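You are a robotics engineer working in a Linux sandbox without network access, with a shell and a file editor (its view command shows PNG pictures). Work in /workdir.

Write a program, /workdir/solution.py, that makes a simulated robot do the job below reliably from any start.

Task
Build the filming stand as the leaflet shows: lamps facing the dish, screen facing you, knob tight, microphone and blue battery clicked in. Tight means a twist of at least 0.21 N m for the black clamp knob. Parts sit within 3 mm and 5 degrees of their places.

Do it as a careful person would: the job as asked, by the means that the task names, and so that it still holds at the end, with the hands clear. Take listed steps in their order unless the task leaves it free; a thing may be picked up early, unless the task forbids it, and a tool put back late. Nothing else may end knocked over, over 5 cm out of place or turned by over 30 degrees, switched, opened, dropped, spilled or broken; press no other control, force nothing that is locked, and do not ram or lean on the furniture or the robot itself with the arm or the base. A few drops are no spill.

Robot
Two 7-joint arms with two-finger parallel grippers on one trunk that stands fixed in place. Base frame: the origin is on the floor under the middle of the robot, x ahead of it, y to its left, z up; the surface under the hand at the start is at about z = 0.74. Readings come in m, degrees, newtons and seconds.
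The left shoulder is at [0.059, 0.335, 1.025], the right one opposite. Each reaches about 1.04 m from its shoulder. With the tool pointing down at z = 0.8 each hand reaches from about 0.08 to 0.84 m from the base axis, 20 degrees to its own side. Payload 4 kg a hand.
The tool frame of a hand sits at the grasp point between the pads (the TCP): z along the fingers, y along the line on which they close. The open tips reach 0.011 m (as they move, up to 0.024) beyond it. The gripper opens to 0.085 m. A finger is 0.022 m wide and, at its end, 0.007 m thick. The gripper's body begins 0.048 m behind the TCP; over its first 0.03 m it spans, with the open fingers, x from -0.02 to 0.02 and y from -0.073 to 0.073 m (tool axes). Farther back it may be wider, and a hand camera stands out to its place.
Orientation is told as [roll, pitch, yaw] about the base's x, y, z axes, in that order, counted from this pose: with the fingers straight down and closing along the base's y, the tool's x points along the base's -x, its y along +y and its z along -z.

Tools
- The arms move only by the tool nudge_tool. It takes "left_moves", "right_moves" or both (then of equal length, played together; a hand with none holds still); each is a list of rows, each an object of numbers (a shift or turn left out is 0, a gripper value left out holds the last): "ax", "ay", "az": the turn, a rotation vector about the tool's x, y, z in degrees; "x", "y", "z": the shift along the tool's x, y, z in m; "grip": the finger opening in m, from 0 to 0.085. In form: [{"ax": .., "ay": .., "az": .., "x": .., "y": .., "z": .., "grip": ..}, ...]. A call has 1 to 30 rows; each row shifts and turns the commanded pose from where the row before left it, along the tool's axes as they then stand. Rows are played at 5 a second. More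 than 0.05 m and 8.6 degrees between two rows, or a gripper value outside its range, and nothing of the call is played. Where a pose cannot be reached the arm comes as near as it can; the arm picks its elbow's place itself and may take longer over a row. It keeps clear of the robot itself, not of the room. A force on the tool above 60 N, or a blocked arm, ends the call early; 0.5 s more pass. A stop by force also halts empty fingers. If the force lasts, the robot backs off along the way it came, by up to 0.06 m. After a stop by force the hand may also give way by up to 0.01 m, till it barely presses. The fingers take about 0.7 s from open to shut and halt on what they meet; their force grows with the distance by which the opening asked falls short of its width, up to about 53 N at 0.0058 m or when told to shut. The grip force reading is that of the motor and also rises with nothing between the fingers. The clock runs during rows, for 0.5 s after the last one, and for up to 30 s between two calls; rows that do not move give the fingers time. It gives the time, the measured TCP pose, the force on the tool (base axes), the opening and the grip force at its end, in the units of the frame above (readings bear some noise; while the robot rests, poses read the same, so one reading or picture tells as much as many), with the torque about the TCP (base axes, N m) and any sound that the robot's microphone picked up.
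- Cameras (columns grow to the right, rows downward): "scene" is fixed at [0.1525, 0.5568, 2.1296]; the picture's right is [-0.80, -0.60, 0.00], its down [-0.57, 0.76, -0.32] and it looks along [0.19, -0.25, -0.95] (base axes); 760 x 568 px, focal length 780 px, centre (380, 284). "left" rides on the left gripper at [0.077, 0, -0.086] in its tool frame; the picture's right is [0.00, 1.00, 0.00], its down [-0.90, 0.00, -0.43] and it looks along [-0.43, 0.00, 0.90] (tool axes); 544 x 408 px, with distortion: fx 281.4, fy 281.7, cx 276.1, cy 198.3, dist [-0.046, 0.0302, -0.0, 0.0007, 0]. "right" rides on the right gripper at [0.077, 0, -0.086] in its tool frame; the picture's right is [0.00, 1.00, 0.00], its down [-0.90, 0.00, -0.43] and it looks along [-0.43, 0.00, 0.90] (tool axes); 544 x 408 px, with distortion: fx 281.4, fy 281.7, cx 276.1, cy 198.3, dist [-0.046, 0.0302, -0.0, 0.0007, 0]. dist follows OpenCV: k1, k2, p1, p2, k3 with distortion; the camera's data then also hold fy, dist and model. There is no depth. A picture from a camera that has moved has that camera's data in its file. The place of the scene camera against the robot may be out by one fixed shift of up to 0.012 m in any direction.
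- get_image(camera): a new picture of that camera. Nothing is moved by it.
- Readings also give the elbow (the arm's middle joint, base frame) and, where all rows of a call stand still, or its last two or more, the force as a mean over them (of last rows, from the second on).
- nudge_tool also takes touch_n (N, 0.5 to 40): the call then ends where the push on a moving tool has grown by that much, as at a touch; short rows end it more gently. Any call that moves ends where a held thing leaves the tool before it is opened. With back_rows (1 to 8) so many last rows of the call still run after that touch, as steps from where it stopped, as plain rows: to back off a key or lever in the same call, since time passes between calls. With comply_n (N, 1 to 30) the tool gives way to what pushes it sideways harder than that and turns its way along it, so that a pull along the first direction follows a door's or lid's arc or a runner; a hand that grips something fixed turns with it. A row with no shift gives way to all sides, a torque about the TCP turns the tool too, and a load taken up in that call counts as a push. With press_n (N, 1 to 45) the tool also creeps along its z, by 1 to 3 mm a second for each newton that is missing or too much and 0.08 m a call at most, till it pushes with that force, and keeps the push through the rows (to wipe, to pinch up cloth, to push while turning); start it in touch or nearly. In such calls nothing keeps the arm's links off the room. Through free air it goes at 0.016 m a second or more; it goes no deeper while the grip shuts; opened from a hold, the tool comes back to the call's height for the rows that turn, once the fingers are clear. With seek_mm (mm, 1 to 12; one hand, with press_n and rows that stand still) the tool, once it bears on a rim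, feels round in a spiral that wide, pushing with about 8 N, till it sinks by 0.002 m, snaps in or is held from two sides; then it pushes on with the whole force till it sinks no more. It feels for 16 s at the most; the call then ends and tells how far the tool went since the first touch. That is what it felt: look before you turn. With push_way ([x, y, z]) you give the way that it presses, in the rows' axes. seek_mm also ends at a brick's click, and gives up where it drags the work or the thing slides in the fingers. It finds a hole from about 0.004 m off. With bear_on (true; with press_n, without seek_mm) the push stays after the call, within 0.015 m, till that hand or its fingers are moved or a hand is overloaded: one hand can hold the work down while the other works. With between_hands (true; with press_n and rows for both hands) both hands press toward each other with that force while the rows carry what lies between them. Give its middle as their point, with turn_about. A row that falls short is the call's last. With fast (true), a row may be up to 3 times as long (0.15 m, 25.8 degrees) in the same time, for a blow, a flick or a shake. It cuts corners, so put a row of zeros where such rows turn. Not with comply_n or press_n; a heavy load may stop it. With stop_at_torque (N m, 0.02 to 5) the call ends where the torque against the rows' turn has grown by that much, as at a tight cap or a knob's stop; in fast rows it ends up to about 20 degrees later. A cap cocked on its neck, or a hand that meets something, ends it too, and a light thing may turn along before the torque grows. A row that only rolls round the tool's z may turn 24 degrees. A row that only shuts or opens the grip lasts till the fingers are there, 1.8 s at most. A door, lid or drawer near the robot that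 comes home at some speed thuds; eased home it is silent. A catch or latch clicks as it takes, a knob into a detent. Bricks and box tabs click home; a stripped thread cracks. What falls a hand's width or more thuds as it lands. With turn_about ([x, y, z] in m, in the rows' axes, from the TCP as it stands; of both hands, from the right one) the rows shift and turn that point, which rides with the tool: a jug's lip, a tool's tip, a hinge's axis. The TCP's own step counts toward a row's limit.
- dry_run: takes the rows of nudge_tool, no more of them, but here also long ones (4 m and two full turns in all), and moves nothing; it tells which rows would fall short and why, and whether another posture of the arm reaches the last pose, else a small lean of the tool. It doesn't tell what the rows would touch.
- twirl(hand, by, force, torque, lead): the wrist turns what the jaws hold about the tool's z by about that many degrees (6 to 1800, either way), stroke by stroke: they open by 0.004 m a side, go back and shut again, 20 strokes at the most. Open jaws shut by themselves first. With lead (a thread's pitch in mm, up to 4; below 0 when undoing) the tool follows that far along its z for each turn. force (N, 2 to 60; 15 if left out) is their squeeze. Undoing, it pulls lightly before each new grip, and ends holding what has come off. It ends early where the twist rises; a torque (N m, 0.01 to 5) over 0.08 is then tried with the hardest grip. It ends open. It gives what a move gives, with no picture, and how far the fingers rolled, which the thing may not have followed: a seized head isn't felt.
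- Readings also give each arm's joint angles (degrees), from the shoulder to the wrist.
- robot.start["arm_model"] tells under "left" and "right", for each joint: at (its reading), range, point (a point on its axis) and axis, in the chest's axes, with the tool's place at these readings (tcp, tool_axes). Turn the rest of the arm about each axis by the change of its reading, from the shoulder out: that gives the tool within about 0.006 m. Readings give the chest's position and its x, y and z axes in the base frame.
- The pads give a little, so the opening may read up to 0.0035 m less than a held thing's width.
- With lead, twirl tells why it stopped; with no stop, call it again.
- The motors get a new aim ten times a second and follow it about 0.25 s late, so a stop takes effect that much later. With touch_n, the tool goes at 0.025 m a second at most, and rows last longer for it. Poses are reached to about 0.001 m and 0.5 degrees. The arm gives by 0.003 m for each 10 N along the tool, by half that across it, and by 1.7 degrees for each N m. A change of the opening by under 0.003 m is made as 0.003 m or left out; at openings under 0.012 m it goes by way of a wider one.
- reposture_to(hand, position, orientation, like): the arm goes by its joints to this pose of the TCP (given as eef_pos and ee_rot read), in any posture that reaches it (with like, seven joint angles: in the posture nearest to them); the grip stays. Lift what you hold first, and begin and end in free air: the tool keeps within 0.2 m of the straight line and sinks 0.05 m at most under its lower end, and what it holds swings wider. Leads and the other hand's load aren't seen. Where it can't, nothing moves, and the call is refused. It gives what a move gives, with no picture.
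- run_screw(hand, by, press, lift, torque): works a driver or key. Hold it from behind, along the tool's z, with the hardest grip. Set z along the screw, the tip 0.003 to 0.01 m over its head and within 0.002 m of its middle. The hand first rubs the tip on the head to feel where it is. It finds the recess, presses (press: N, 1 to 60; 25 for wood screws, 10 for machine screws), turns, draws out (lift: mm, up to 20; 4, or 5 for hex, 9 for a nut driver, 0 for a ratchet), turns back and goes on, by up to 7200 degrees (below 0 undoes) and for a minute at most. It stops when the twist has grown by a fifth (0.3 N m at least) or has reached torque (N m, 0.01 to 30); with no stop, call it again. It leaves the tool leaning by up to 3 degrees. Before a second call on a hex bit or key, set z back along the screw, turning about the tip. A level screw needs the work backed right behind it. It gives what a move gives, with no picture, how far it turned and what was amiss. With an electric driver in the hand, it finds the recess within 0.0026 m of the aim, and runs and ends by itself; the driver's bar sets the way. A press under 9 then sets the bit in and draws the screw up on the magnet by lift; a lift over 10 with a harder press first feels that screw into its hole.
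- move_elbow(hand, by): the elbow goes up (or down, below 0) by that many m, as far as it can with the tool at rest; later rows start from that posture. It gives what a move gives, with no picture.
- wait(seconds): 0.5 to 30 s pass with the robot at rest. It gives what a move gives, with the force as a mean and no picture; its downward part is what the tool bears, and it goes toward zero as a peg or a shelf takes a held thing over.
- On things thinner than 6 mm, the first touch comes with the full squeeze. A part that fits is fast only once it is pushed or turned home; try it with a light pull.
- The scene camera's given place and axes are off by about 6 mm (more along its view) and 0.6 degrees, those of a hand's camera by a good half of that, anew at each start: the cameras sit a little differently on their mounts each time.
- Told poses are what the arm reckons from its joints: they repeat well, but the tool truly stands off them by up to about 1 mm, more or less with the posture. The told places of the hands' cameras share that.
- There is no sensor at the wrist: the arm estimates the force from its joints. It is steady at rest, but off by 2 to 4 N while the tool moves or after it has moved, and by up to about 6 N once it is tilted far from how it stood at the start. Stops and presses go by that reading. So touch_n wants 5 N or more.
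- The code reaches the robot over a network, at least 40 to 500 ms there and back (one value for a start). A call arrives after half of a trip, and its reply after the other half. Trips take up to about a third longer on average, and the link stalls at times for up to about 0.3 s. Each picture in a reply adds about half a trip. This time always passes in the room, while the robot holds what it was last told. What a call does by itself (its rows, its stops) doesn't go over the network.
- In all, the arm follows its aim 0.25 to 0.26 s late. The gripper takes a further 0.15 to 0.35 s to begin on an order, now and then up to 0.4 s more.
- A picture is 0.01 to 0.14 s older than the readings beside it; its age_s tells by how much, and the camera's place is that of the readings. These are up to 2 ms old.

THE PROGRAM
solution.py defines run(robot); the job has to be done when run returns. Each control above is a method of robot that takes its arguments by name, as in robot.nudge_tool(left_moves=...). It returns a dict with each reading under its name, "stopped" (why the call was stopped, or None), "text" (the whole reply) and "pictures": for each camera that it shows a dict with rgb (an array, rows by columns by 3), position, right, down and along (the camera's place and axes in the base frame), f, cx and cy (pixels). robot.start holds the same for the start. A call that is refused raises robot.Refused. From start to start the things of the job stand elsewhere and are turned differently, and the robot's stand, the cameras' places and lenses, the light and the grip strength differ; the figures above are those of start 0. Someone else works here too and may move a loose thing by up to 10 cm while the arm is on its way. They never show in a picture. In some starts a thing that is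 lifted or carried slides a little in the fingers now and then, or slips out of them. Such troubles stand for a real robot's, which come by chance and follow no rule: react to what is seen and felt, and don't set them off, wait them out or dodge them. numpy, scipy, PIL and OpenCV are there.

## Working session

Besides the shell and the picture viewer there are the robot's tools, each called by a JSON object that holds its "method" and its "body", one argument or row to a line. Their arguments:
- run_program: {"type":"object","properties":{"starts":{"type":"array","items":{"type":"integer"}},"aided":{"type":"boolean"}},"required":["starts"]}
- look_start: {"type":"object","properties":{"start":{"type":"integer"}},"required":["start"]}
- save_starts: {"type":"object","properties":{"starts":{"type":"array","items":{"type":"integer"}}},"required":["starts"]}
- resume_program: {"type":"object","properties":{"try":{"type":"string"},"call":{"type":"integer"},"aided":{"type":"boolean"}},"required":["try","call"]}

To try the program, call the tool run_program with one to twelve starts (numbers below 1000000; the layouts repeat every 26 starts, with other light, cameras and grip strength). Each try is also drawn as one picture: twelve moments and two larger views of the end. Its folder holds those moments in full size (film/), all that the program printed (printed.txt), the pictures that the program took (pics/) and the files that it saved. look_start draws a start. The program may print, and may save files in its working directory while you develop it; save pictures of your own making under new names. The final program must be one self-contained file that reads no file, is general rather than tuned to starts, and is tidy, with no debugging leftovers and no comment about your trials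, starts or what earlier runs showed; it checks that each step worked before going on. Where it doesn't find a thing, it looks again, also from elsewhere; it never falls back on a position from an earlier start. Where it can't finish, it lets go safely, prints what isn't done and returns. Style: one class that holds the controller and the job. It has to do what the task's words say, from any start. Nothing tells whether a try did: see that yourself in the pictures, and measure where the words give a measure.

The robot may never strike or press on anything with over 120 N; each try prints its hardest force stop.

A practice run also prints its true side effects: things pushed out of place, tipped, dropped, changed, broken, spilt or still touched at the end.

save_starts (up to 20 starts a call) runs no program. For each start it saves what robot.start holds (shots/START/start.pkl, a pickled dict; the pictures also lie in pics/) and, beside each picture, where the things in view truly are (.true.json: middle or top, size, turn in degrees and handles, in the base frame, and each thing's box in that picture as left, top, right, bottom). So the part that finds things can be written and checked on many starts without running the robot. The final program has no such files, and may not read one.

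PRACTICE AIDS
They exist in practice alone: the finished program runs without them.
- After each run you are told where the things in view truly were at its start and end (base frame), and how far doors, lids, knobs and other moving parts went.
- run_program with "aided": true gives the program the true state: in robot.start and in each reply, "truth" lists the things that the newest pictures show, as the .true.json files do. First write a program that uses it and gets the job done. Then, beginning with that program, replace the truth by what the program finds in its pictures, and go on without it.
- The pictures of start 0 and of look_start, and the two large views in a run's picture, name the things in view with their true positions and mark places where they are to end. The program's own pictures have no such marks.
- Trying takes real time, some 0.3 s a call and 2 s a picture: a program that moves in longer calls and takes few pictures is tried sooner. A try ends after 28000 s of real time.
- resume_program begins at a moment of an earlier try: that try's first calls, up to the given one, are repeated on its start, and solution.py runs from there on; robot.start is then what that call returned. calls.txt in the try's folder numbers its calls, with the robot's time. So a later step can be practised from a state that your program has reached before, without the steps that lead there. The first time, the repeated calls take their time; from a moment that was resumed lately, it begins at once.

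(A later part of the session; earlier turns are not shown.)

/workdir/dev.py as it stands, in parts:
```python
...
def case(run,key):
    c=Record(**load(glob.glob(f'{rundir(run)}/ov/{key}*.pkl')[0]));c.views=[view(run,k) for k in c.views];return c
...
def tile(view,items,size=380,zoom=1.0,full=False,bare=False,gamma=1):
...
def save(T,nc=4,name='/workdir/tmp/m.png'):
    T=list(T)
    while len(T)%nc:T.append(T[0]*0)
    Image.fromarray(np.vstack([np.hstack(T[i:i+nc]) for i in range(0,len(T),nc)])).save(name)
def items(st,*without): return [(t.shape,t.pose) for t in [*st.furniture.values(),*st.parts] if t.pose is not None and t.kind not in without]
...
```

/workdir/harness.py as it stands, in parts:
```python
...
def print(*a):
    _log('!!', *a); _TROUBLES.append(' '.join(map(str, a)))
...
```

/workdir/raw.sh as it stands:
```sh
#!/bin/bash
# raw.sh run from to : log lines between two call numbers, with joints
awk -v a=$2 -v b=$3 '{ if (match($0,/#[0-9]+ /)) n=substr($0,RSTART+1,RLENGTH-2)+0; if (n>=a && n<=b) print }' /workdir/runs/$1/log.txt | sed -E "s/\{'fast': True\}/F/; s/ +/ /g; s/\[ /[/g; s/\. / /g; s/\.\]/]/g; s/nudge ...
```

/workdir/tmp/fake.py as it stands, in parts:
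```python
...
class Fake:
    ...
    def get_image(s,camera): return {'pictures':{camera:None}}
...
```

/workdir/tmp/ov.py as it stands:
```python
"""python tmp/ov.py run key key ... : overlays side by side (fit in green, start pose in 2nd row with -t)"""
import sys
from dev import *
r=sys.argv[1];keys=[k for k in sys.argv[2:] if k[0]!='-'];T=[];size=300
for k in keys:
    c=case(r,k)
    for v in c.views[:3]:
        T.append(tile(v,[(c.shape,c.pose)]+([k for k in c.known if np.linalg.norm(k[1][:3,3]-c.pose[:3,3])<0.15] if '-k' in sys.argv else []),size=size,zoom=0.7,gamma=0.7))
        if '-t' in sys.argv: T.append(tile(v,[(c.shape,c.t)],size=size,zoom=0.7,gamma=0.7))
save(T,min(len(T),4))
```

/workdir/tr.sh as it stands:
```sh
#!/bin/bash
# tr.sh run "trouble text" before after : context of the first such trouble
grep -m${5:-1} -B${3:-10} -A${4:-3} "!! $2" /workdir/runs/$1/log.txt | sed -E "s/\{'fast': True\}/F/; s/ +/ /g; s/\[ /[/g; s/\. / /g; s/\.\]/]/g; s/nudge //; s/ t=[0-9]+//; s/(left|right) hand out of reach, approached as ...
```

```bash
cd /workdir && cat > tmp/blue.py <<'E'
from dev import *
T=[]
for r in sys.argv[1:]:
    fs=sorted(glob.glob(f'runs/{r}/ov/*bluebattery.pkl'));row=[];seen=set()
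    for f in fs:
        c=case(r,os.path.basename(f)[:8])
        for v in c.views:
            if v.call in seen or len(row)>=8: continue
            seen.add(v.call);row.append(tile(v,[(c.shape,c.pose)],size=200,zoom=0.8,bare=True,gamma=0.7))
    T+=row+[row[0]*0]*(8-len(row))
save(T,8)
E
python tmp/blue.py 023_start122 023_start124 023_start112 023_start126 021_start82
```

```text
(no output)
```

View /workdir/tmp/m.png

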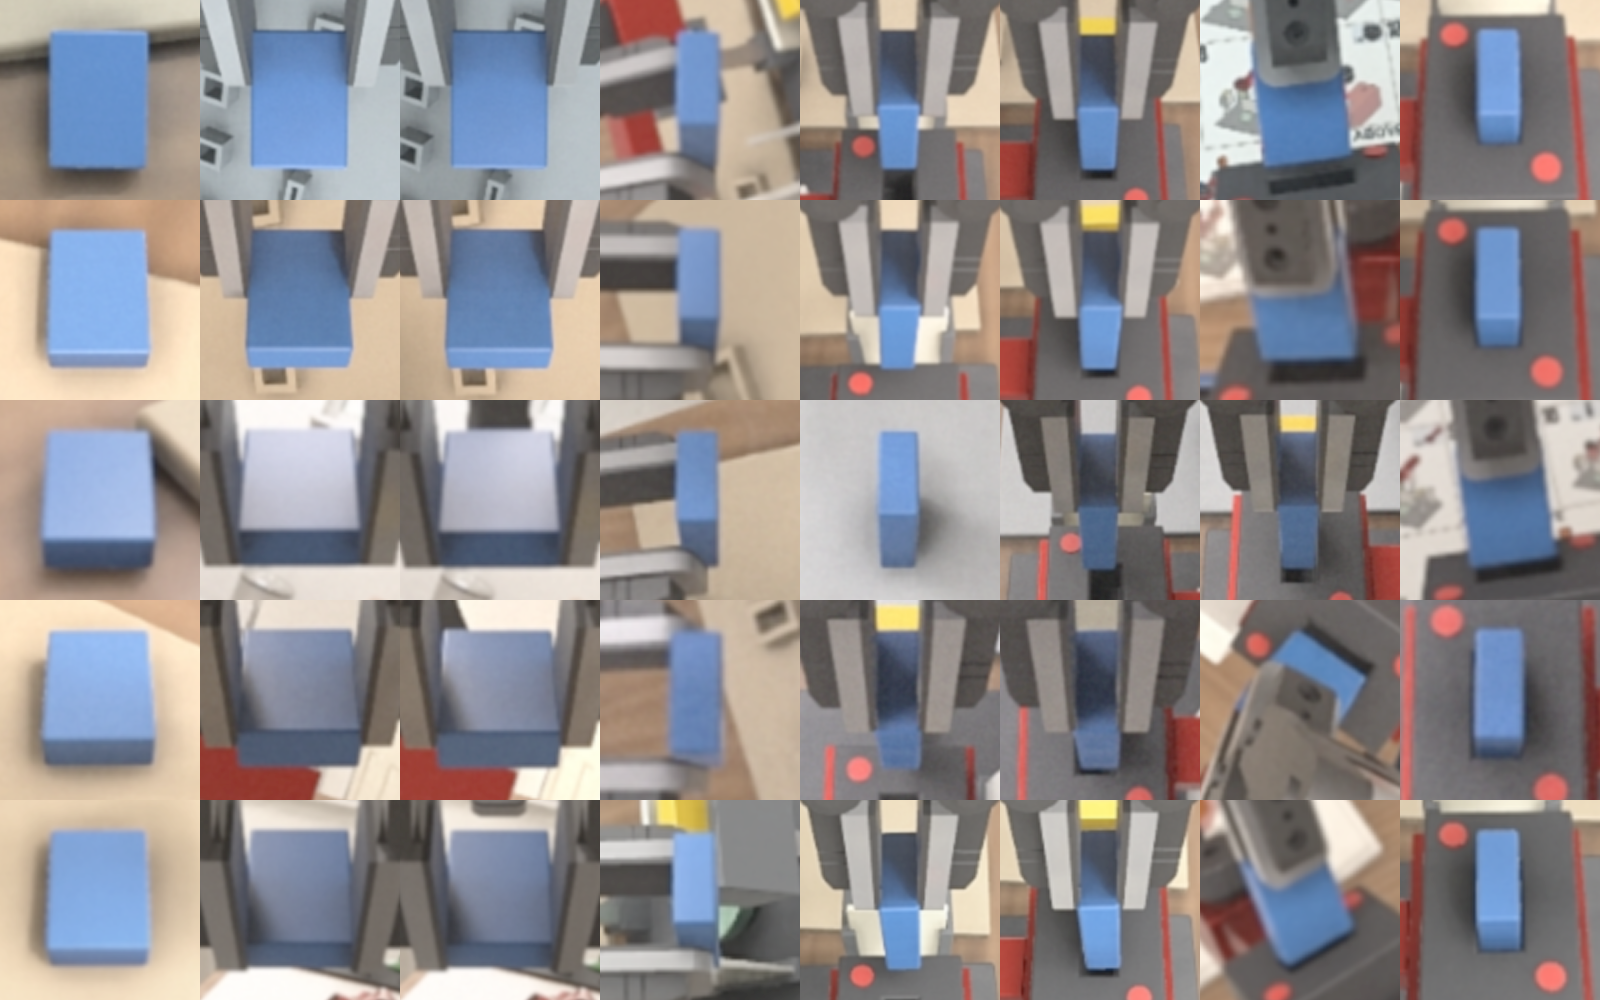

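```bash
cd /workdir && ./tr.sh 023_start105 "microphone: reposture" 22 8; echo; ./tr.sh 023_start112 "blue battery: reposture" 12 8
```

```text
> see_seated left knob@[502.4 84.5 937.7][-0.3 -0.9 -0.4] knob
 #495 l n=2 p=[502.2 84.3 1008.8] r=[-1 -0 31] F=[-1.7 0 0.6] w=85.2 g=0 q=[6 34 -41 76 22 78 103] 
 ~ 0496_160_see_stand_base d=[0.2 0.1 -0 ][-0 -0 0.1] due=651 e=0.44 c=0.79
 ~ 0496_161_see_stand_boom d=[-1 0.2 -0 ][-0.8 -0 -0.9] due=1719 e=0.57 c=0.84
 ~ 0496_162_seated_knob d=[0.3 0.2 0.4][-0.4 0.3 0.1] due=274 e=0.61 c=0.95
< see_seated cpu=0.2 0.0004
===== microphone after call 496 real=1177
> plan_transfer microphone@[709.1 -260.3 749 ][176.9 -90 156.9]
< plan_transfer cpu=1.1 plan(cost=5.3 right grasp([18.5 0 47.9][180 45 0] w=18 c=1.6) second=None)
#497 l n=10 F p=[408.2 611.1 1069.7] r=[0 -0 90] F=[-1.1 -0.9 1.8] w=85.2 g=0 q=[-52 20 -19 79 7 82 123] 
> reach_round right microphone@[709.1 -260.3 749 ][-180 -90 153.8] grasp([18.5 0 47.9][180 45 0] w=18 c=1.6)
 #498 r n=10 F p=[665.8 -239.1 797.4] r=[0 45 154] F=[-2.4 -1 1.8] w=84.8 g=0 q=[54 58 46 107 -13 -1 -47] 
 #499 move_ r n=0 {'by': 0.3} p=[666.7 -239 797.4] r=[0 45 154] F=[-1.2 0.3 0.5] w=84.8 g=0 q=[26 49 3 106 -80 -32 36] : row 1
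 ~ 0500_163_reach_round_microphone d=[0 -1.6 0.2][-0.9 -0 0 ] due=286 e=0.75 c=0.96
 #501 r n=3 p=[665.7 -239.7 797.2] r=[0 45 153] F=[-2 -0.5 0.7] w=39.9 g=0 q=[26 49 3 106 -81 -32 36] 
 #502 r n=8 {t8} p=[665.3 -240.3 768.3] r=[0 45 153] F=[-0.7 0.3 0.8] w=39.9 g=0 q=[27 53 3 105 -76 -33 30] 
#503 r n=2 p=[665.4 -240.2 768.3] r=[0 45 153] F=[-0.8 0.5 1.2] w=18.0 g=56 q=[27 53 3 105 -76 -33 30] 
#504 r n=4 p=[665.6 -240 798.5] r=[0 45 153] F=[-1.3 -0.4 0.4] w=18.0 g=56 q=[27 49 3 106 -82 -32 37] 
> insert right microphone [550.2 83.6 918.9][-0.2 -0.4 -76 ]
 > unwind right
 #505 r n=13 p=[409.4 -450 1067.8] r=[-0 45 152] F=[-1 -0.3 0.5] w=18.0 g=57 q=[31 -21 26 134 -124 -37 110] 
 #506 reposture_to REFUSED it found no way there; nothing moved
!! microphone: reposture_to was refused: it found no way there; nothing moved
> free_hand left
> free_hand right
 #507 r n=2 p=[409.4 -450.1 1078.1] r=[-0 45 152] F=[-1.1 0.4 0.7] w=18.0 g=56 q=[32 -22 25 133 -125 -39 112] 
 > put_down right [347.4 -203.7 759 ][122.7 -90 0 ]
 > unwind right
 #508 r n=3 p=[410.1 -448 1069.9] r=[-0 45 152] F=[-1.7 -0.7 1.2] w=18.0 g=57 q=[31 -21 25 134 -124 -37 110] 
 #509 reposture_to REFUSED it found no way there; nothing moved
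!! reposture_to was refused: it found no way there; nothing moved

 #539 l n=3 p=[400.1 -50.5 1019.4] r=[56 23 -166] F=[0 -2.5 2 ] w=24.5 g=0 q=[-145 -11 -173 135 -125 35 84] 
 #540 l n=16 {t8} p=[426 -96.8 988.1] r=[56 23 -165] F=[-2 -2.9 3.9] w=24.5 g=0 q=[-121 -23 -149 129 -130 43 81] 
 #541 l n=2 p=[426 -96.7 988 ] r=[56 23 -165] F=[-2.2 -3 3.6] w=9.9 g=43 q=[-121 -23 -149 129 -130 43 81] 
 #542 r n=2 p=[442.3 -148.3 980.3] r=[-34 -44 129] F=[1.7 2.1 -1.7] w=37.5 g=0 q=[5 25 21 118 -65 74 -9] 
 #543 r n=6 p=[438.1 -196.6 1016 ] r=[-34 -44 129] F=[0.4 2.1 -2.6] w=37.5 g=0 q=[0 22 24 114 -59 81 -12] 
 #544 r n=12 F p=[410.4 -550.9 1069.9] r=[-0 0 -90] F=[0.9 1.8 -1.2] w=37.5 g=0 q=[-73 25 -63 84 22 85 101] 
 #545 move_ r n=0 {'by': 0.3} p=[410.9 -550.2 1069.3] r=[-0 0 -90] F=[-0.3 1.7 -1 ] w=37.5 g=0 q=[-35 15 -3 85 1 80 122] : row 1
> insert left blue battery [493.5 -8.7 966.5][179.6 0 88.6]
 > unwind left
 #546 l n=18 p=[411.1 509.6 1071.1] r=[-0 0 -178] F=[-0.5 -0.4 -0.1] w=9.9 g=43 q=[-161 -24 -108 87 -23 85 52] 
 #547 move_ l n=0 {'by': 0.3} p=[411.4 509.7 1070.6] r=[-0 0 -178] F=[-0.1 -0.9 -1.3] w=9.9 g=42 q=[-170 -18 -125 88 -15 82 44] : row 1
 #548 reposture_to REFUSED it found no way there; nothing moved
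!! blue battery: reposture_to was refused: it found no way there; nothing moved
> free_hand right
> free_hand left
 #549 l n=2 p=[411.7 510 1080.9] r=[-0 0 -178] F=[0.6 -1 1.2] w=9.9 g=43 q=[-170 -18 -124 86 -14 84 44] 
 > put_down left [484 380.6 784.2][180 0 -118]
 > unwind left
 #550 l n=3 p=[410 509.2 1070 ] r=[-0 0 -178] F=[-0.3 -0.5 0.6] w=9.9 g=43 q=[-168 -18 -122 88 -15 82 44] 
 #551 reposture_to REFUSED it found no way there; nothing moved
!! reposture_to was refused: it found no way there; nothing moved
```

```bash
cd /workdir && cat src/d_arm.py
```

```text
# ---------------------------------------------------------------------------------------------
# The hand's shape and the arm's kinematics.
# ---------------------------------------------------------------------------------------------

OPEN = 0.085
DOWN = np.diag([-1.0, 1.0, -1.0])
MOUNT = pose(np.stack([EY, turn(EY, -25.5) @ -EX, turn(EY, -25.5) @ EZ], 1), (0.077, 0, -0.086))


def tip_reach(opening):
    """How far the fingertips stand beyond the TCP at an opening."""
    return 0.011 - 0.044 + np.sqrt(0.0575 ** 2 - (np.asarray(opening) / 2 - 0.0055) ** 2)


def bar(start, end, width, thickness):
    """A box between two points of the tool's y-z plane (millimetres)."""
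    start, end = np.array([0, *start]) * MM, np.array([0, *end]) * MM
    return pose(swing(EZ, unit(end - start)), (start + end) / 2), np.array([width * MM, thickness * MM, np.linalg.norm(end - start)]) / 2


def finger_boxes(opening):
    """The two finger ends in the tool frame."""
    gap, tip = opening / MM / 2, tip_reach(opening) / MM
    pads = [block(22, 7, tip - 37.5, tip, 0, side * (gap + 3.5)) for side in (-1, 1)]
    backs = [block(17, 7, tip - 40, tip - 6, 0, side * (gap + 10)) for side in (-1, 1)]
    return box_set([as_box(b) for b in pads + backs])


def link_boxes(opening):
    """The fingers' links and the palm in the tool frame."""
    gap, tip = opening / MM / 2, tip_reach(opening) / MM
    crank = [np.interp(gap, (0, 20, 42.5), values) for values in ((58, 64, 66), (-66, -80, -96))]
    boxes = [as_box(block(38, 44, -70, -48)), as_box(block(38, 88, -100, -66))]
    for side in np.array([(-1, 1), (1, 1)]):
        boxes += [bar(side * (gap + 8, tip - 41), side * (13, -84), 38, 13),
                  bar(side * (gap + 6, tip - 42), side * (gap + 33, tip - 51), 28, 14),
                  bar(side * (gap + 28, tip - 48), side * crank, 22, 14)]
    return box_set(boxes)


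WRIST = box_set([as_box(block(76, 76, -160, -97)), as_box(block(88, 88, -355, -160)), as_box(block(22, 34, -124, -81, -44)),
                 as_box(block(36, 96, -180, -143, 50)), as_box(block(36, 10, -128, -102, 54)),
                 (MOUNT @ at(z=-14), np.array([14, 14, 14]) * MM)])


def hand_boxes(opening):
    return joined([finger_boxes(opening), link_boxes(opening), WRIST])


def make_arm(model, chest):
    """The joints of an arm in the base frame, from the robot's own description of it."""
    return Record(zero=np.array(model['at']), limits=np.array(model['range']).T,
                  points=apply(chest, model['point']), axes=unit(model['axis']) @ chest[:3, :3].T,
                  tool=chest @ pose(Rotation.from_matrix(np.transpose(model['tool_axes'])).as_matrix(), model['tcp']))


def forward(arm, joints):
    """Tool poses, joint points and joint axes for an (n, 7) array of joint angles."""
    steps = turn(arm.axes, joints - arm.zero)
    r, p = np.eye(3), np.zeros((len(joints), 3))
    points, axes = [], []
    for k in range(7):
        points.append(r @ arm.points[k] + p)
        r = r @ steps[:, k]
        axes.append(r @ arm.axes[k])
        p = points[-1] - r @ arm.points[k]
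    return pose(r, p) @ arm.tool, np.stack(points, 1), np.stack(axes, 1)


def joint_step(arm, joints, wanted):
    """The smallest change of the joints toward a tool pose, and what was amiss before it."""
    (now,), (points,), (axes,) = forward(arm, joints[None])
    error = np.r_[wanted[:3, 3] - now[:3, 3], rotation_vector(wanted[:3, :3] @ now[:3, :3].T)]
    jacobian = np.hstack([np.cross(axes, now[:3, 3] - points), axes]).T
    step = jacobian.T @ np.linalg.solve(jacobian @ jacobian.T + 1e-4 * np.eye(6), error)
    return joints + np.degrees(step), np.abs(error).max()


def followed(arm, joints, poses):
    """The joint angles that the arm would take along the poses, or None if it would fall short."""
    track = [joints]
    low = np.minimum(arm.limits[0] + (5, 5, 5, 14, 5, 3, 5), joints - 0.5)
    high = np.maximum(arm.limits[1] - (5, 5, 5, 3, 5, 3, 5), joints + 0.5)
    for t in poses:
        for _ in range(4):
            joints, amiss = joint_step(arm, joints, t)
            if amiss < 0.004:
                break
        if amiss > 0.004 or (joints < low).any() or (joints > high).any() or np.abs(joints - track[-1]).max() > 45:
            return None
        track.append(joints)
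    return np.array(track[1:])


def limb_frames(arm, joints):
    """Frames in the middle of the upper arm and the forearm, with z along them."""
    points = forward(arm, joints)[1]
    start, end = points[:, [1, 3]].reshape(-1, 3), points[:, [3, 5]].reshape(-1, 3)
    along = unit(end - start)
    across = unit(np.cross(along, (0.01, 0.02, 1)))
    return pose(np.stack([across, np.cross(along, across), along], -1), (start + end) / 2).reshape(-1, 2, 4, 4)


LIMBS = [box_set([as_box(block(100, 100, -length / 2, length / 2))]) for length in (500, 400)]


def arm_boxes(arm, joints, tool, opening):
    return joined([placed(hand_boxes(opening), tool), *map(placed, LIMBS, limb_frames(arm, joints[None])[0])])


def strain(arm, tools):
    """How awkward tool poses are for an arm with its elbow up: about 0 if easy, infinite if out of reach."""
    shoulder = arm.points[1]
    upper, fore, hand = np.linalg.norm(np.diff([*arm.points[[1, 3, 5]], arm.tool[:3, 3]], axis=0), axis=1)
    offset = tools[..., :3, 3] - hand * tools[..., :3, 2] - shoulder
    reach, way = np.linalg.norm(offset, axis=-1), unit(offset)
    along = (upper ** 2 - fore ** 2 + reach ** 2) / (2 * reach)
    elbow = along[..., None] * way + np.sqrt(np.maximum(upper ** 2 - along ** 2, 0))[..., None] * unit(EZ - way * way[..., 2:])
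    bend = angle_between(offset - elbow, tools[..., :3, 2])
    cost = (np.maximum(reach - 0.66, 0) / 0.04) ** 2 + (np.maximum(0.36 - reach, 0) / 0.06) ** 2
    lean = np.degrees(np.arcsin(np.clip(np.sum(unit(offset * (1, 1, 0)) * elbow, -1) / upper, -1, 1)))
    forearm = ((offset - elbow)[..., None, :] @ tools[..., :3, :2])[..., 0, :]
    roll = np.abs(np.degrees(np.arctan2(forearm[..., 1], forearm[..., 0])))
    cost += (np.maximum(bend - 95, 0) / 12) ** 2 + (np.maximum(32 - bend, 0) / 12) ** 2
    cost += (np.maximum(15 - lean, 0) / 6) ** 2 + (np.maximum(roll - 152, 0) / 14) ** 2
    feasible = (reach < 0.72) & (reach > 0.27) & (bend < 112) & (lean > 0) & (offset[..., 0] > 0)
    return np.where(feasible, cost, np.inf)


def elbow_swivel(arm, joints):
    """By how many degrees the elbow is swung away from its highest place."""
    shoulder, elbow, wrist = forward(arm, joints[None])[1][0, [1, 3, 5]]
    return angle_between(np.cross(wrist - shoulder, elbow - shoulder), np.cross(wrist - shoulder, EZ))


def straight_way(start, end, step=0.045, turn_step=8.2, long_way=False):
    """Tool poses on the straight way to `end`: z swings the short way round while the tool rolls about it."""
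    tilt = swing(start[:3, 2], end[:3, 2])
    roll = heading(((tilt @ start[:3, :3]).T @ end[:3, :3])[:, 0])
    roll -= 360 * np.sign(roll) * long_way
    shift = end[:3, 3] - start[:3, 3]
    count = int(np.ceil(max(np.linalg.norm(shift) / step, np.hypot(angle_of(tilt), roll) / turn_step, 1e-6)))
    shares = np.arange(1, count + 1) / count
    tilts = Rotation.from_rotvec(shares[:, None] * rotation_vector(tilt)).as_matrix()
    return pose(tilts @ start[:3, :3] @ turn(EZ, shares * roll), start[:3, 3] + shares[:, None] * shift)


def rows_along(start, poses):
    """The rows for nudge_tool that take the tool through the poses."""
    steps = inverse(np.concatenate([start[None], poses[:-1]])) @ poses
    values = np.hstack([steps[:, :3, 3], np.degrees(rotation_vector(steps[:, :3, :3]))])
    return [dict(zip(('x', 'y', 'z', 'ax', 'ay', 'az'), map(float, row))) for row in values]


LIFTS = sorted(itertools.product((0, 0.03, 0.07, 0.12, 0.17, 0.23), repeat=2), key=lambda pair: sum(pair) + 0.3 * max(pair))
SLANTS = [(0, 0), (0.3, 0), (0.6, 0), (1, 0), (0.5, -55), (0.5, 55)]  # of a lift: its share toward the shoulder, and how far that is swung


def plan_route(arm, joints, start, goal, body, obstacles, margin=0.02):
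    """A way up, across and down for the hand's boxes: its corners and the joint angles at its end, or None."""
    def clear(poses, least):
        return box_gaps(body, poses, obstacles).min() >= least

    @functools.cache
    def corner(end, lift):
        foot = (start, goal)[end]
        inward = unit((arm.points[1] - foot[:3, 3]) * (1, 1, 0))
        shares, swings = np.transpose(SLANTS if lift else SLANTS[:1])
        tops = shifted(foot, lift * (EZ + shares[:, None] * (turn(EZ, swings) @ inward)))
        costs = (strain(arm, tops) if lift else 0) + 3 * shares + np.abs(swings) / 50
        costs[box_gaps(body, tops, obstacles) < margin] = np.inf
        least = min(box_gaps(body, foot, obstacles)[0] - 2 * MM, 6 * MM)
        return next((top for top in tops[cheapest(costs)] if clear(straight_way(foot, top, 0.02), least)), None)

    for long_way in (False, True):
        misses = 0
        for rise, fall in LIFTS:
            up, over = corner(0, rise), corner(1, fall)
            if up is None or over is None or not clear(straight_way(up, over, 0.025, 8, long_way), margin - 3 * MM):
                continue
            legs = [(start, up, False), (up, over, long_way), (over, goal, False)]
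            poses = np.concatenate([straight_way(a, b, 0.05, 15, far) for a, b, far in legs])
            track = followed(arm, joints, poses)
            if track is not None:
                limbs = limb_frames(arm, track)
                if all(box_gaps(LIMBS[k], limbs[:, k], obstacles).min() > 2 * margin - 0.03 for k in (0, 1)):
                    return Record(legs=legs, joints=track[-1])
            misses += 1
            if misses == 2:
                break
    return None


def tool_rotation(yaw, pitch=0, roll=0):
    return turn(EZ, yaw) @ turn(EY, pitch) @ turn(EX, roll) @ DOWN


SIGHT = turn(EY, -12) @ EZ
STANCES = tool_rotation(*np.array(list(itertools.product(range(0, 360, 15), range(-55, 40, 15), (-25, -12, 0, 12, 25)))).T)


def viewpoints(target, distance):
    """Tool poses from which the hand's camera sees a point well clear of the fingers."""
    return pose(STANCES, target - STANCES @ (distance * SIGHT + MOUNT[:3, 3]))
```

```bash
cd /workdir && cp solution.py tmp/solution_023.py && cat > solution.py <<'E'
def run(robot):
    print({k: v for k, v in robot.start.items() if 'joint' in k or 'eef' in k or 'rot' in k or k in ('stopped',)})
    print(robot.start.get('text', '')[-400:])
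E
./tr.sh 023_start124 "left stalk: the left hand did not arrive" 8 6; head -c 600 runs/023_start124/calls.txt
```

```text
 #187 r n=11 F p=[519.6 129.5 862.9] r=[25 35 -45] F=[1.6 -1 -0.9] w=84.8 g=0 q=[-1 64 -59 83 21 33 85] 
 #188 move_ r n=0 {'by': 0.3} p=[519.8 129.1 863.4] r=[25 35 -45] F=[3 -0.2 -1.6] w=84.8 g=0 q=[20 49 -13 84 -47 41 134] : row 1
 #190 r n=11 F p=[407.6 -401.2 1068.6] r=[0 0 -90] F=[0.8 0.6 -1.2] w=84.8 g=0 q=[4 6 19 96 -2 78 104] 
 ~ 0190_041_look_across_base d=[0.9 -0 -0.4][0 -0 -0] due=1621 e=0.65 c=0.90
 < look_across cpu=0.3 (.)
 ~ 0190_042_see_held_stalk d=[0 18.1 29.8][7.8 0 -0 ] due=364 e=0.45 c=0.41
 #191 l n=3 p=[492.6 232.9 862.1] r=[0 -5 -180] F=[6.9 -0.4 40.1] w=14.1 g=41 q=[23 34 18 98 -14 56 0] 
 #192 l n=3 p=[467.6 232.2 827.6] r=[0 -9 180] F=[-7.6 -0.9 24.5] w=14.1 g=41 q=[23 37 17 100 -14 54 1] 
!! left stalk: the left hand did not arrive: it fell short
> free_hand right
> free_hand left
 #193 l n=4 p=[468.1 233.2 840.9] r=[-0 -10 180] F=[0.1 -1.9 1 ] w=14.1 g=40 q=[23 36 17 99 -14 56 0] 
 #194 l n=2 p=[467.5 232.3 853 ] r=[-0 -10 180] F=[0.9 -2.3 0.8] w=14.1 g=41 q=[23 35 17 99 -13 58 0] 
 > put_down left [533.5 -179.5 750 ][0 0 89.9]
 #195 l n=30 p=[543.8 -179.9 836 ] r=[-0 -8 -0] F=[1.1 -0.7 -0.3] w=14.1 g=41 q=[42 64 -21 42 26 72 122] 
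1 1.7 s nudge_tool
2 2.1 s get_image
3 4.3 s nudge_tool
4 4.6 s get_image
5 6.7 s nudge_tool
6 7.0 s get_image
7 9.1 s nudge_tool
8 9.4 s get_image
9 13.9 s nudge_tool
10 15.7 s nudge_tool
11 16.1 s get_image
12 18.3 s nudge_tool
13 20.6 s move_elbow
14 20.9 s get_image
15 23.4 s nudge_tool
16 23.8 s get_image
17 26.0 s nudge_tool
18 26.3 s get_image
19 28.8 s nudge_tool
20 29.1 s get_image
21 32.0 s nudge_tool
22 32.4 s get_image
23 34.7 s nudge_tool
24 35.0 s get_image
25 37.7 s nudge_tool
26 38.1 s get_image
27 40.9 s nudge_tool
28 41.2 s get_image
29 43.6 s nudge_tool
30 46.0 s move_elbow
```

{"method": "resume_program", "body": {
  "try": "022_start126",
  "call": 171
}}

```text
start 126: the program ran to its end; ended at 321 s after 0 calls; force stops 0; side effects: none; picture: runs/024_start126/film.png
truly, at the start (base frame, m): camera stand base middle [0.474, 0.074, 0.772], turned 164.0 degrees; small tasting dish middle [0.345, 0.269, 0.763], turned -123.0 degrees; white reflector card middle [0.518, 0.465, 0.79], turned -90.0 degrees; blue monitor middle [0.518, 0.31, 0.807], turned -90.0 degrees; white power bank middle [0.598, 0.275, 0.792], turned -90.0 degrees; square column middle [0.598, 0.495, 0.843], turned -90.0 degrees; red boom middle [0.458, 0.357, 0.766], turned -176.0 degrees; small black camera middle [0.59, -0.377, 0.773], turned 140.0 degrees; orange windshield middle [0.548, -0.232, 0.768], turned -131.0 degrees; lamp stalk middle [0.598, 0.41, 0.795], turned -90.0 degrees; grey lamp head middle [0.342, -0.116, 0.775], turned -46.0 degrees; yellow lamp battery middle [0.638, -0.122, 0.77], turned -165.0 degrees; lamp diffuser middle [0.593, -0.13, 0.781], turned -90.0 degrees; lamp stalk middle [0.598, 0.35, 0.795], turned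 -90.0 degrees; grey lamp head middle [0.366, -0.384, 0.775], turned 42.0 degrees; yellow lamp battery middle [0.472, -0.171, 0.77], turned -116.0 degrees
truly, at the end (base frame, m): camera stand base middle [0.472, 0.081, 0.772], turned -90.0 degrees; small tasting dish middle [0.345, 0.269, 0.763], turned -123.0 degrees; white reflector card middle [0.395, -0.14, 0.78], turned 90.0 degrees; blue monitor middle [0.518, 0.31, 0.807], turned -90.0 degrees; white power bank middle [0.598, 0.275, 0.792], turned -90.0 degrees; square column middle [0.598, 0.495, 0.843], turned -90.0 degrees; red boom middle [0.458, 0.357, 0.766], turned -176.0 degrees; small black camera middle [0.59, -0.377, 0.773], turned 140.0 degrees; orange windshield middle [0.548, -0.232, 0.768], turned -131.0 degrees; lamp stalk middle [0.598, 0.41, 0.795], turned -90.0 degrees; grey lamp head middle [0.342, -0.116, 0.775], turned -46.0 degrees; yellow lamp battery middle [0.638, -0.122, 0.77], turned -165.0 degrees; lamp diffuser middle [0.593, -0.13, 0.781], turned -90.0 degrees; lamp stalk middle [0.598, 0.35, 0.795], turned -90.0 degrees; grey lamp head middle [0.366, -0.384, 0.775], turned 42.0 degrees; yellow lamp battery middle [0.49, -0.147, 0.77], turned -65.0 degrees
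{'stopped': None, 'left_eef_pos': [0.4113, 0.6083, 1.0693], 'left_ee_rot': [0.0, -0.1, 90.0], 'left_joint angles': [-55.8, 21.1, -25.8, 78.4, 9.2, 82.5, 120.3], 'right_eef_pos': [0.4098, -0.4522, 1.0692], 'right_ee_rot': [0.1, 0.1, -90.1], 'right_joint angles': [-59.6, 13.8, -50.5, 91.7, 10.6, 79.5, 97.9]}
-90.1]
right_wrist_force: [0.6, -0.8, 1.3]
right_wrist_torque: [0.03, 0.34, -0.04]
right_width: 0.0258
right_grasp_force: 0.0
right_joint angles: [-59.6, 13.8, -50.5, 91.7, 10.6, 79.5, 97.9]
right_elbow: [0.1022, -0.4161, 1.4351]
right hand out of reach, approached as far as the arm can: row 1
chest position: [0.0001, -0.0001, 1.0248]
chest axes: [[1.0, 0.0, 0.0], [0.0, 1.0, 0.0], [0.0, 0.0, 1.0]]
```

View /workdir/runs/024_start126/film.png

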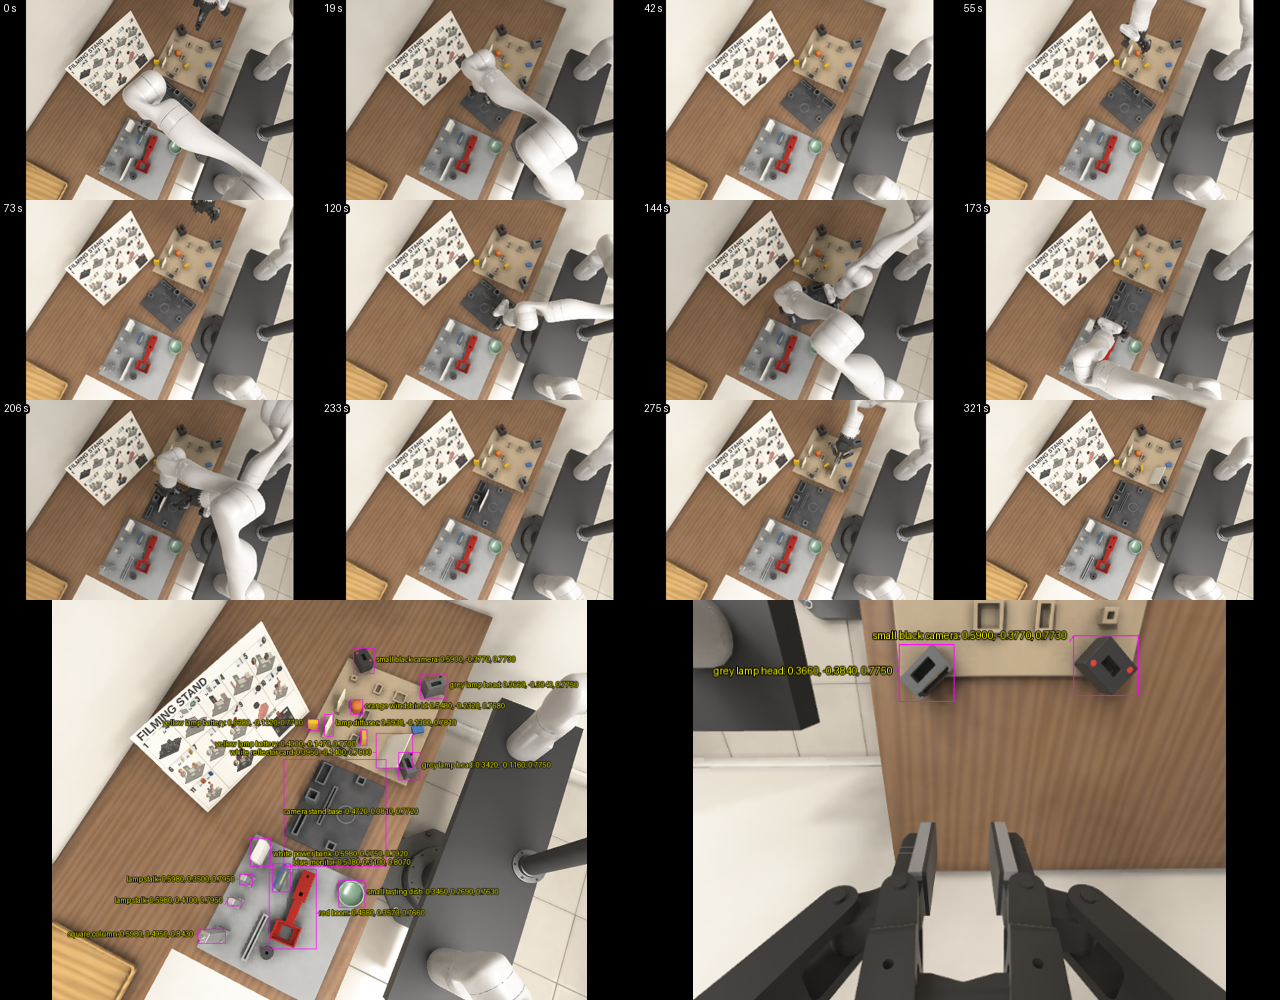

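```bash
cd /workdir && ls runs/024_start126 runs/024_start126/pics runs/024_start126/film | head -40; sed -n '95,171p' runs/024_start126/calls.txt | awk '{printf "%s:%s:%s ", $1,$2,substr($4,1,4)}'
```

```text
runs/024_start126:
calls.txt
film
film.png
printed.txt
solution.py

runs/024_start126/film:
00_0s.png
01_19s.png
02_42s.png
03_55s.png
04_73s.png
05_120s.png
06_144s.png
07_173s.png
08_206s.png
09_233s.png
10_275s.png
11_321s.png
95:187.8:nudg 96:189.4:nudg 97:190.8:nudg 98:195.2:nudg 99:195.4:get_ 100:197.0:nudg 101:198.0:nudg 102:199.4:nudg 103:200.4:nudg 104:200.5:get_ 105:202.5:nudg 106:206.4:nudg 107:206.5:get_ 108:210.4:nudg 109:211.6:nudg 110:212.6:nudg 111:213.6:nudg 112:214.7:nudg 113:215.7:nudg 114:217.7:nudg 115:219.8:nudg 116:222.4:nudg 117:222.6:get_ 118:226.4:nudg 119:226.5:get_ 120:228.3:nudg 121:228.4:get_ 122:233.3:nudg 123:236.2:nudg 124:236.3:get_ 125:237.9:nudg 126:238.0:get_ 127:240.3:nudg 128:240.4:get_ 129:242.0:nudg 130:242.1:get_ 131:245.2:nudg 132:245.3:get_ 133:247.5:nudg 134:249.9:nudg 135:251.5:nudg 136:252.9:nudg 137:255.0:nudg 138:255.1:get_ 139:257.4:nudg 140:258.2:nudg 141:259.4:nudg 142:260.4:nudg 143:261.2:nudg 144:261.3:get_ 145:263.0:nudg 146:263.8:nudg 147:264.9:nudg 148:265.6:nudg 149:266.7:nudg 150:273.4:nudg 151:274.2:nudg 152:275.3:nudg 153:276.3:nudg 154:282.6:nudg 155:283.6:nudg 156:284.7:nudg 157:291.0:nudg 158:292.1:nudg 159:293.1:nudg 160:294.3:nudg 161:295.4:nudg 162:296.4:nudg 163:302.6:nudg 164:303.7:nudg 165:304.7:nudg 166:311.0:nudg 167:312.1:nudg 168:313.5:nudg 169:314.9:nudg 170:318.8:nudg 171:320.9:move ls: cannot access 'runs/024_start126/pics': No such file or directory
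```

```bash
cd /workdir && cat > solution.py <<'E'
from PIL import Image
def run(robot):
    open('log.txt','w').write(robot.start.get('text', ''))
    for c in ('left','right','scene'):
        Image.fromarray(robot.get_image(camera=c)['pictures'][c]['rgb']).save(f'now_{c}.png')
E
./raw.sh 023_start124 176 186; python tmp/ov.py 023_start124 0190_042 -t
```

```text
 #176 l n=12 F p=[698 400.6 867.1] r=[0 0 180] F=[0.4 -1.7 0.2] w=85.3 g=0 q=[1 55 19 54 -16 74 15] 
 ~ 0177_037_reach_round_stalk d=[0.1 -0.2 -0 ][-0 0 0.2] due=137 e=0.54 c=0.90
 #178 l n=3 p=[698.1 400.5 867.5] r=[0 0 180] F=[0.4 -1.8 0.1] w=36.3 g=0 q=[1 55 19 54 -16 74 15] 
 #179 l n=9 {t8} p=[696.2 400.4 833 ] r=[-0 0 -180] F=[1.4 -1.2 0 ] w=36.3 g=0 q=[1 56 19 57 -16 69 15] 
#180 l n=2 p=[696.3 400.5 833.2] r=[-0 0 -180] F=[1.4 -1.3 0.2] w=14.1 g=41 q=[1 56 19 57 -16 69 15] 
#181 l n=4 p=[697 400.7 868.3] r=[-0 0 -180] F=[1.5 -0.9 -0.3] w=14.1 g=40 q=[1 54 19 54 -16 74 14] 
> insert left left stalk [492.9 233.3 755 ][0 0 -90.1]
 #182 l n=13 p=[476.4 232.7 879.4] r=[-0 -0 180] F=[0.9 0.3 -0.1] w=14.1 g=41 q=[27 28 20 105 -12 50 -1] 
 ~ 0183_038_see_stand_base d=[0.5 0.2 -0 ][0 0 -0] due=1292 e=0.62 c=0.87
 ~ 0183_039_see_held_stalk d=[0.1 -0.3 -0.2][-0.4 -0 -0 ] due=181 e=0.61 c=0.18
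 #184 l n=2 p=[491.8 232.6 878.4] r=[0 1 180] F=[1 0 0.2] w=14.1 g=41 q=[26 29 19 103 -12 50 -1] 
 #185 l n=3 {t8} p=[491.4 233 869.7] r=[-0 0 180] F=[1.9 -0.7 0.1] w=14.1 g=41 q=[26 30 19 103 -12 48 -1] 
 ~ 0186_040_see_stand_base d=[-0.1 -0.1 -0 ][0 0 0] due=1508 e=0.62 c=0.81
 > look_across left left stalk
```

View /workdir/tmp/m.png

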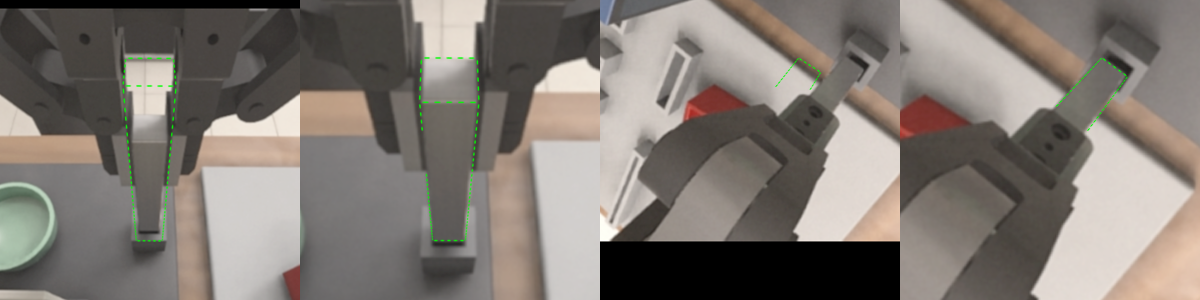

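{"method": "resume_program", "body": {
  "try": "022_start126",
  "call": 110
}}

```text
start 126: the program ran to its end; ended at 213 s after 3 calls; force stops 0; side effects: fr card is still touched; fr card does not stay where it was left; picture: runs/025_start126/film.png
truly, at the start (base frame, m): camera stand base middle [0.474, 0.074, 0.772], turned 164.0 degrees; small tasting dish middle [0.345, 0.269, 0.763], turned -123.0 degrees; white reflector card middle [0.518, 0.465, 0.79], turned -90.0 degrees; blue monitor middle [0.518, 0.31, 0.807], turned -90.0 degrees; white power bank middle [0.598, 0.275, 0.792], turned -90.0 degrees; square column middle [0.598, 0.495, 0.843], turned -90.0 degrees; red boom middle [0.458, 0.357, 0.766], turned -176.0 degrees; small black camera middle [0.59, -0.377, 0.773], turned 140.0 degrees; orange windshield middle [0.548, -0.232, 0.768], turned -131.0 degrees; lamp stalk middle [0.598, 0.41, 0.795], turned -90.0 degrees; grey lamp head middle [0.342, -0.116, 0.775], turned -46.0 degrees; yellow lamp battery middle [0.638, -0.122, 0.77], turned -165.0 degrees; lamp diffuser middle [0.593, -0.13, 0.781], turned -90.0 degrees; lamp stalk middle [0.598, 0.35, 0.795], turned -90.0 degrees; grey lamp head middle [0.366, -0.384, 0.775], turned 42.0 degrees; yellow lamp battery middle [0.472, -0.171, 0.77], turned -116.0 degrees
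truly, at the end (base frame, m): camera stand base middle [0.473, 0.082, 0.772], turned -91.0 degrees; small tasting dish middle [0.345, 0.269, 0.763], turned -123.0 degrees; white reflector card middle [0.5, 0.081, 0.805], turned -90.0 degrees; blue monitor middle [0.518, 0.31, 0.807], turned -90.0 degrees; white power bank middle [0.598, 0.275, 0.792], turned -90.0 degrees; square column middle [0.598, 0.495, 0.843], turned -90.0 degrees; red boom middle [0.458, 0.357, 0.766], turned -176.0 degrees; small black camera middle [0.59, -0.377, 0.773], turned 140.0 degrees; orange windshield middle [0.548, -0.232, 0.768], turned -131.0 degrees; lamp stalk middle [0.598, 0.41, 0.795], turned -90.0 degrees; yellow lamp battery middle [0.638, -0.122, 0.77], turned -165.0 degrees; lamp stalk middle [0.598, 0.35, 0.795], turned -90.0 degrees; grey lamp head middle [0.366, -0.384, 0.775], turned 42.0 degrees; lamp diffuser middle [0.593, -0.22, 0.781], turned -90.0 degrees; black clamp knob middle [0.475, 0.485, 0.76], turned -14.0 degrees; blue camera battery middle [0.357, -0.245, 0.755], turned -54.0 degrees
```

{"method": "resume_program", "body": {
  "try": "022_start107",
  "call": 380
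}}

```text
start 107: the program ran to its end; ended at 690 s after 3 calls; force stops 0; side effects: fr left tipped; fr base on the floor; fr left on the floor; fr dish on the floor; fr card on the floor; fr monitor on the floor; picture: runs/026_start107/film.png
truly, at the start (base frame, m): camera stand base middle [0.668, 0.08, 0.772], turned -90.0 degrees; small tasting dish middle [0.487, 0.265, 0.763], turned -64.0 degrees; white reflector card middle [0.668, 0.465, 0.79], turned -90.0 degrees; blue monitor middle [0.668, 0.31, 0.807], turned -90.0 degrees; white power bank middle [0.802, 0.561, 0.782], turned -31.0 degrees; square column middle [0.748, 0.495, 0.843], turned -90.0 degrees; red boom middle [0.582, 0.437, 0.766], turned -14.0 degrees; small black camera middle [0.615, -0.449, 0.76], turned 156.0 degrees; orange windshield middle [0.565, -0.455, 0.759], turned -169.0 degrees; lamp stalk middle [0.748, 0.41, 0.795], turned -90.0 degrees; grey lamp head middle [0.552, -0.104, 0.775], turned -128.0 degrees; yellow lamp battery middle [0.783, -0.408, 0.76], turned -58.0 degrees; lamp diffuser middle [0.734, -0.134, 0.781], turned -86.0 degrees; lamp stalk middle [0.748, 0.35, 0.795], turned -90.0 degrees; grey lamp head middle [0.449, -0.292, 0.77], turned -118.0 degrees; yellow lamp battery middle [0.487, -0.185, 0.77], turned -149.0 degrees
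truly, at the end (base frame, m): small tasting dish middle [0.32, -0.073, 0.013], turned 178.0 degrees; white power bank middle [0.42, 0.134, 0.028], turned 9.0 degrees; square column middle [0.197, -0.38, 0.011], turned 67.0 degrees; red boom middle [0.505, 0.188, 0.756], turned -178.0 degrees; small black camera middle [0.62, -0.461, 0.76], turned 161.0 degrees; orange windshield middle [0.57, -0.46, 0.759], turned -162.0 degrees; lamp stalk middle [0.495, -0.241, 0.757], turned -55.0 degrees; grey lamp head middle [0.558, -0.192, 0.768], turned -147.0 degrees; yellow lamp battery middle [0.786, -0.419, 0.76], turned -62.0 degrees; lamp diffuser middle [0.708, -0.153, 0.781], turned -79.0 degrees; yellow lamp battery middle [0.459, -0.216, 0.756], turned -138.0 degrees; lamp diffuser middle [0.726, -0.241, 0.781], turned -79.0 degrees; blue camera battery middle [0.511, -0.305, 0.755], turned 113.0 degrees; microphone middle [0.691, -0.251, 0.759], turned -112.0 degrees; beige board middle [0.62, -0.273, 0.754], turned -79.0 degrees
```

```bash
cd /workdir && grep -v "^right\|chest" runs/025_start126/log.txt; sed -n '250,380p' runs/026_start107/calls.txt | awk '{printf "%s:%s:%s ", $1,int($2),substr($4,1,1)}'; grep -n "def refitted" -A32 src/c_z_search.py src/c_vision.py | cut -d- -f3- | cut -c1-200
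```

```text
clock: 212.6
left_eef_pos: [0.5013, 0.0593, 0.8592]
left_ee_rot: [-0.7, -1.0, 89.9]
left_wrist_force: [-3.7, 7.3, 35.2]
left_wrist_torque: [0.35, -0.31, -0.06]
left_width: 0.0042
left_grasp_force: 46.7
left_joint angles: [33.4, 38.7, 2.2, 87.3, -0.2, 54.0, 58.4]
left_elbow: [0.283, 0.1891, 1.3529]
left joints allow a turn about the tool's z of: [160.0, -280.0]
250:463:n 251:465:n 252:467:m 253:467:g 254:469:n 255:469:g 256:471:n 257:472:g 258:473:n 259:474:g 260:476:n 261:476:g 262:478:n 263:478:g 264:480:n 265:481:g 266:483:n 267:483:g 268:485:n 269:486:g 270:488:n 271:490:m 272:490:g 273:492:n 274:492:g 275:497:n 276:499:m 277:501:n 278:502:g 279:503:n 280:504:g 281:506:n 282:506:g 283:508:n 284:508:g 285:510:n 286:510:g 287:513:n 288:513:g 289:515:n 290:515:g 291:517:n 292:518:g 293:520:n 294:522:m 295:522:g 296:524:n 297:524:g 298:526:n 299:526:g 300:538:n 301:540:m 302:542:n 303:542:g 304:545:n 305:545:g 306:547:n 307:547:g 308:552:n 309:556:m 310:556:g 311:558:n 312:561:n 313:562:n 314:564:n 315:567:n 316:568:n 317:572:n 318:575:m 319:577:n 320:581:n 321:583:m 322:583:g 323:586:n 324:586:g 325:588:n 326:590:m 327:590:g 328:594:n 329:594:g 330:596:n 331:596:g 332:598:n 333:599:m 334:599:g 335:601:n 336:601:g 337:609:n 338:609:g 339:612:n 340:612:g 341:615:n 342:617:m 343:618:g 344:621:n 345:621:g 346:623:n 347:626:n 348:627:n 349:629:n 350:636:n 351:636:g 352:641:n 353:641:g 354:641:g 355:644:n 356:649:n 357:650:m 358:652:n 359:656:n 360:658:m 361:660:n 362:663:n 363:663:g 364:665:n 365:665:g 366:668:n 367:668:g 368:670:n 369:670:g 370:675:n 371:675:g 372:677:n 373:679:n 374:681:n 375:683:n 376:685:n 377:685:g 378:687:n 379:687:g 380:689:n src/c_z_search.py:386:def refitted(shape, t, views, known, belief, size, freedom, about=None):
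    """A pose measured anew: the fit from where it was, unless a search `size` metres round it does clearly better."""
    near = judged(shape, fitted(shape, t, views, known, belief, 3, about=about), views, known)
    far = narrowed(shape, scattered(shape, t[None], 600, size, freedom), views, 0.5 * size, freedom, 1)[0]
    far = judged(shape, fitted(shape, far, views, known, belief, about=about), views, known)
    best = far if far.evidence > near.evidence + 0.15 * abs(near.evidence) + 5 else near
    best.moved = pose_distances(shape, best.pose[None], t)[0]
    return best


def nearest_alike(shape, t, like):
    """Of the poses in which a shape looks as it does at t, the one turned most like `like`."""
    alike = t @ shape.symmetries
    t = alike[np.argmin(angle_of(inverse(like) @ alike))]
    return t @ pose(turn(EZ, heading((inverse(t) @ like)[:, 0]))) if shape.folds == ROUND else t
```

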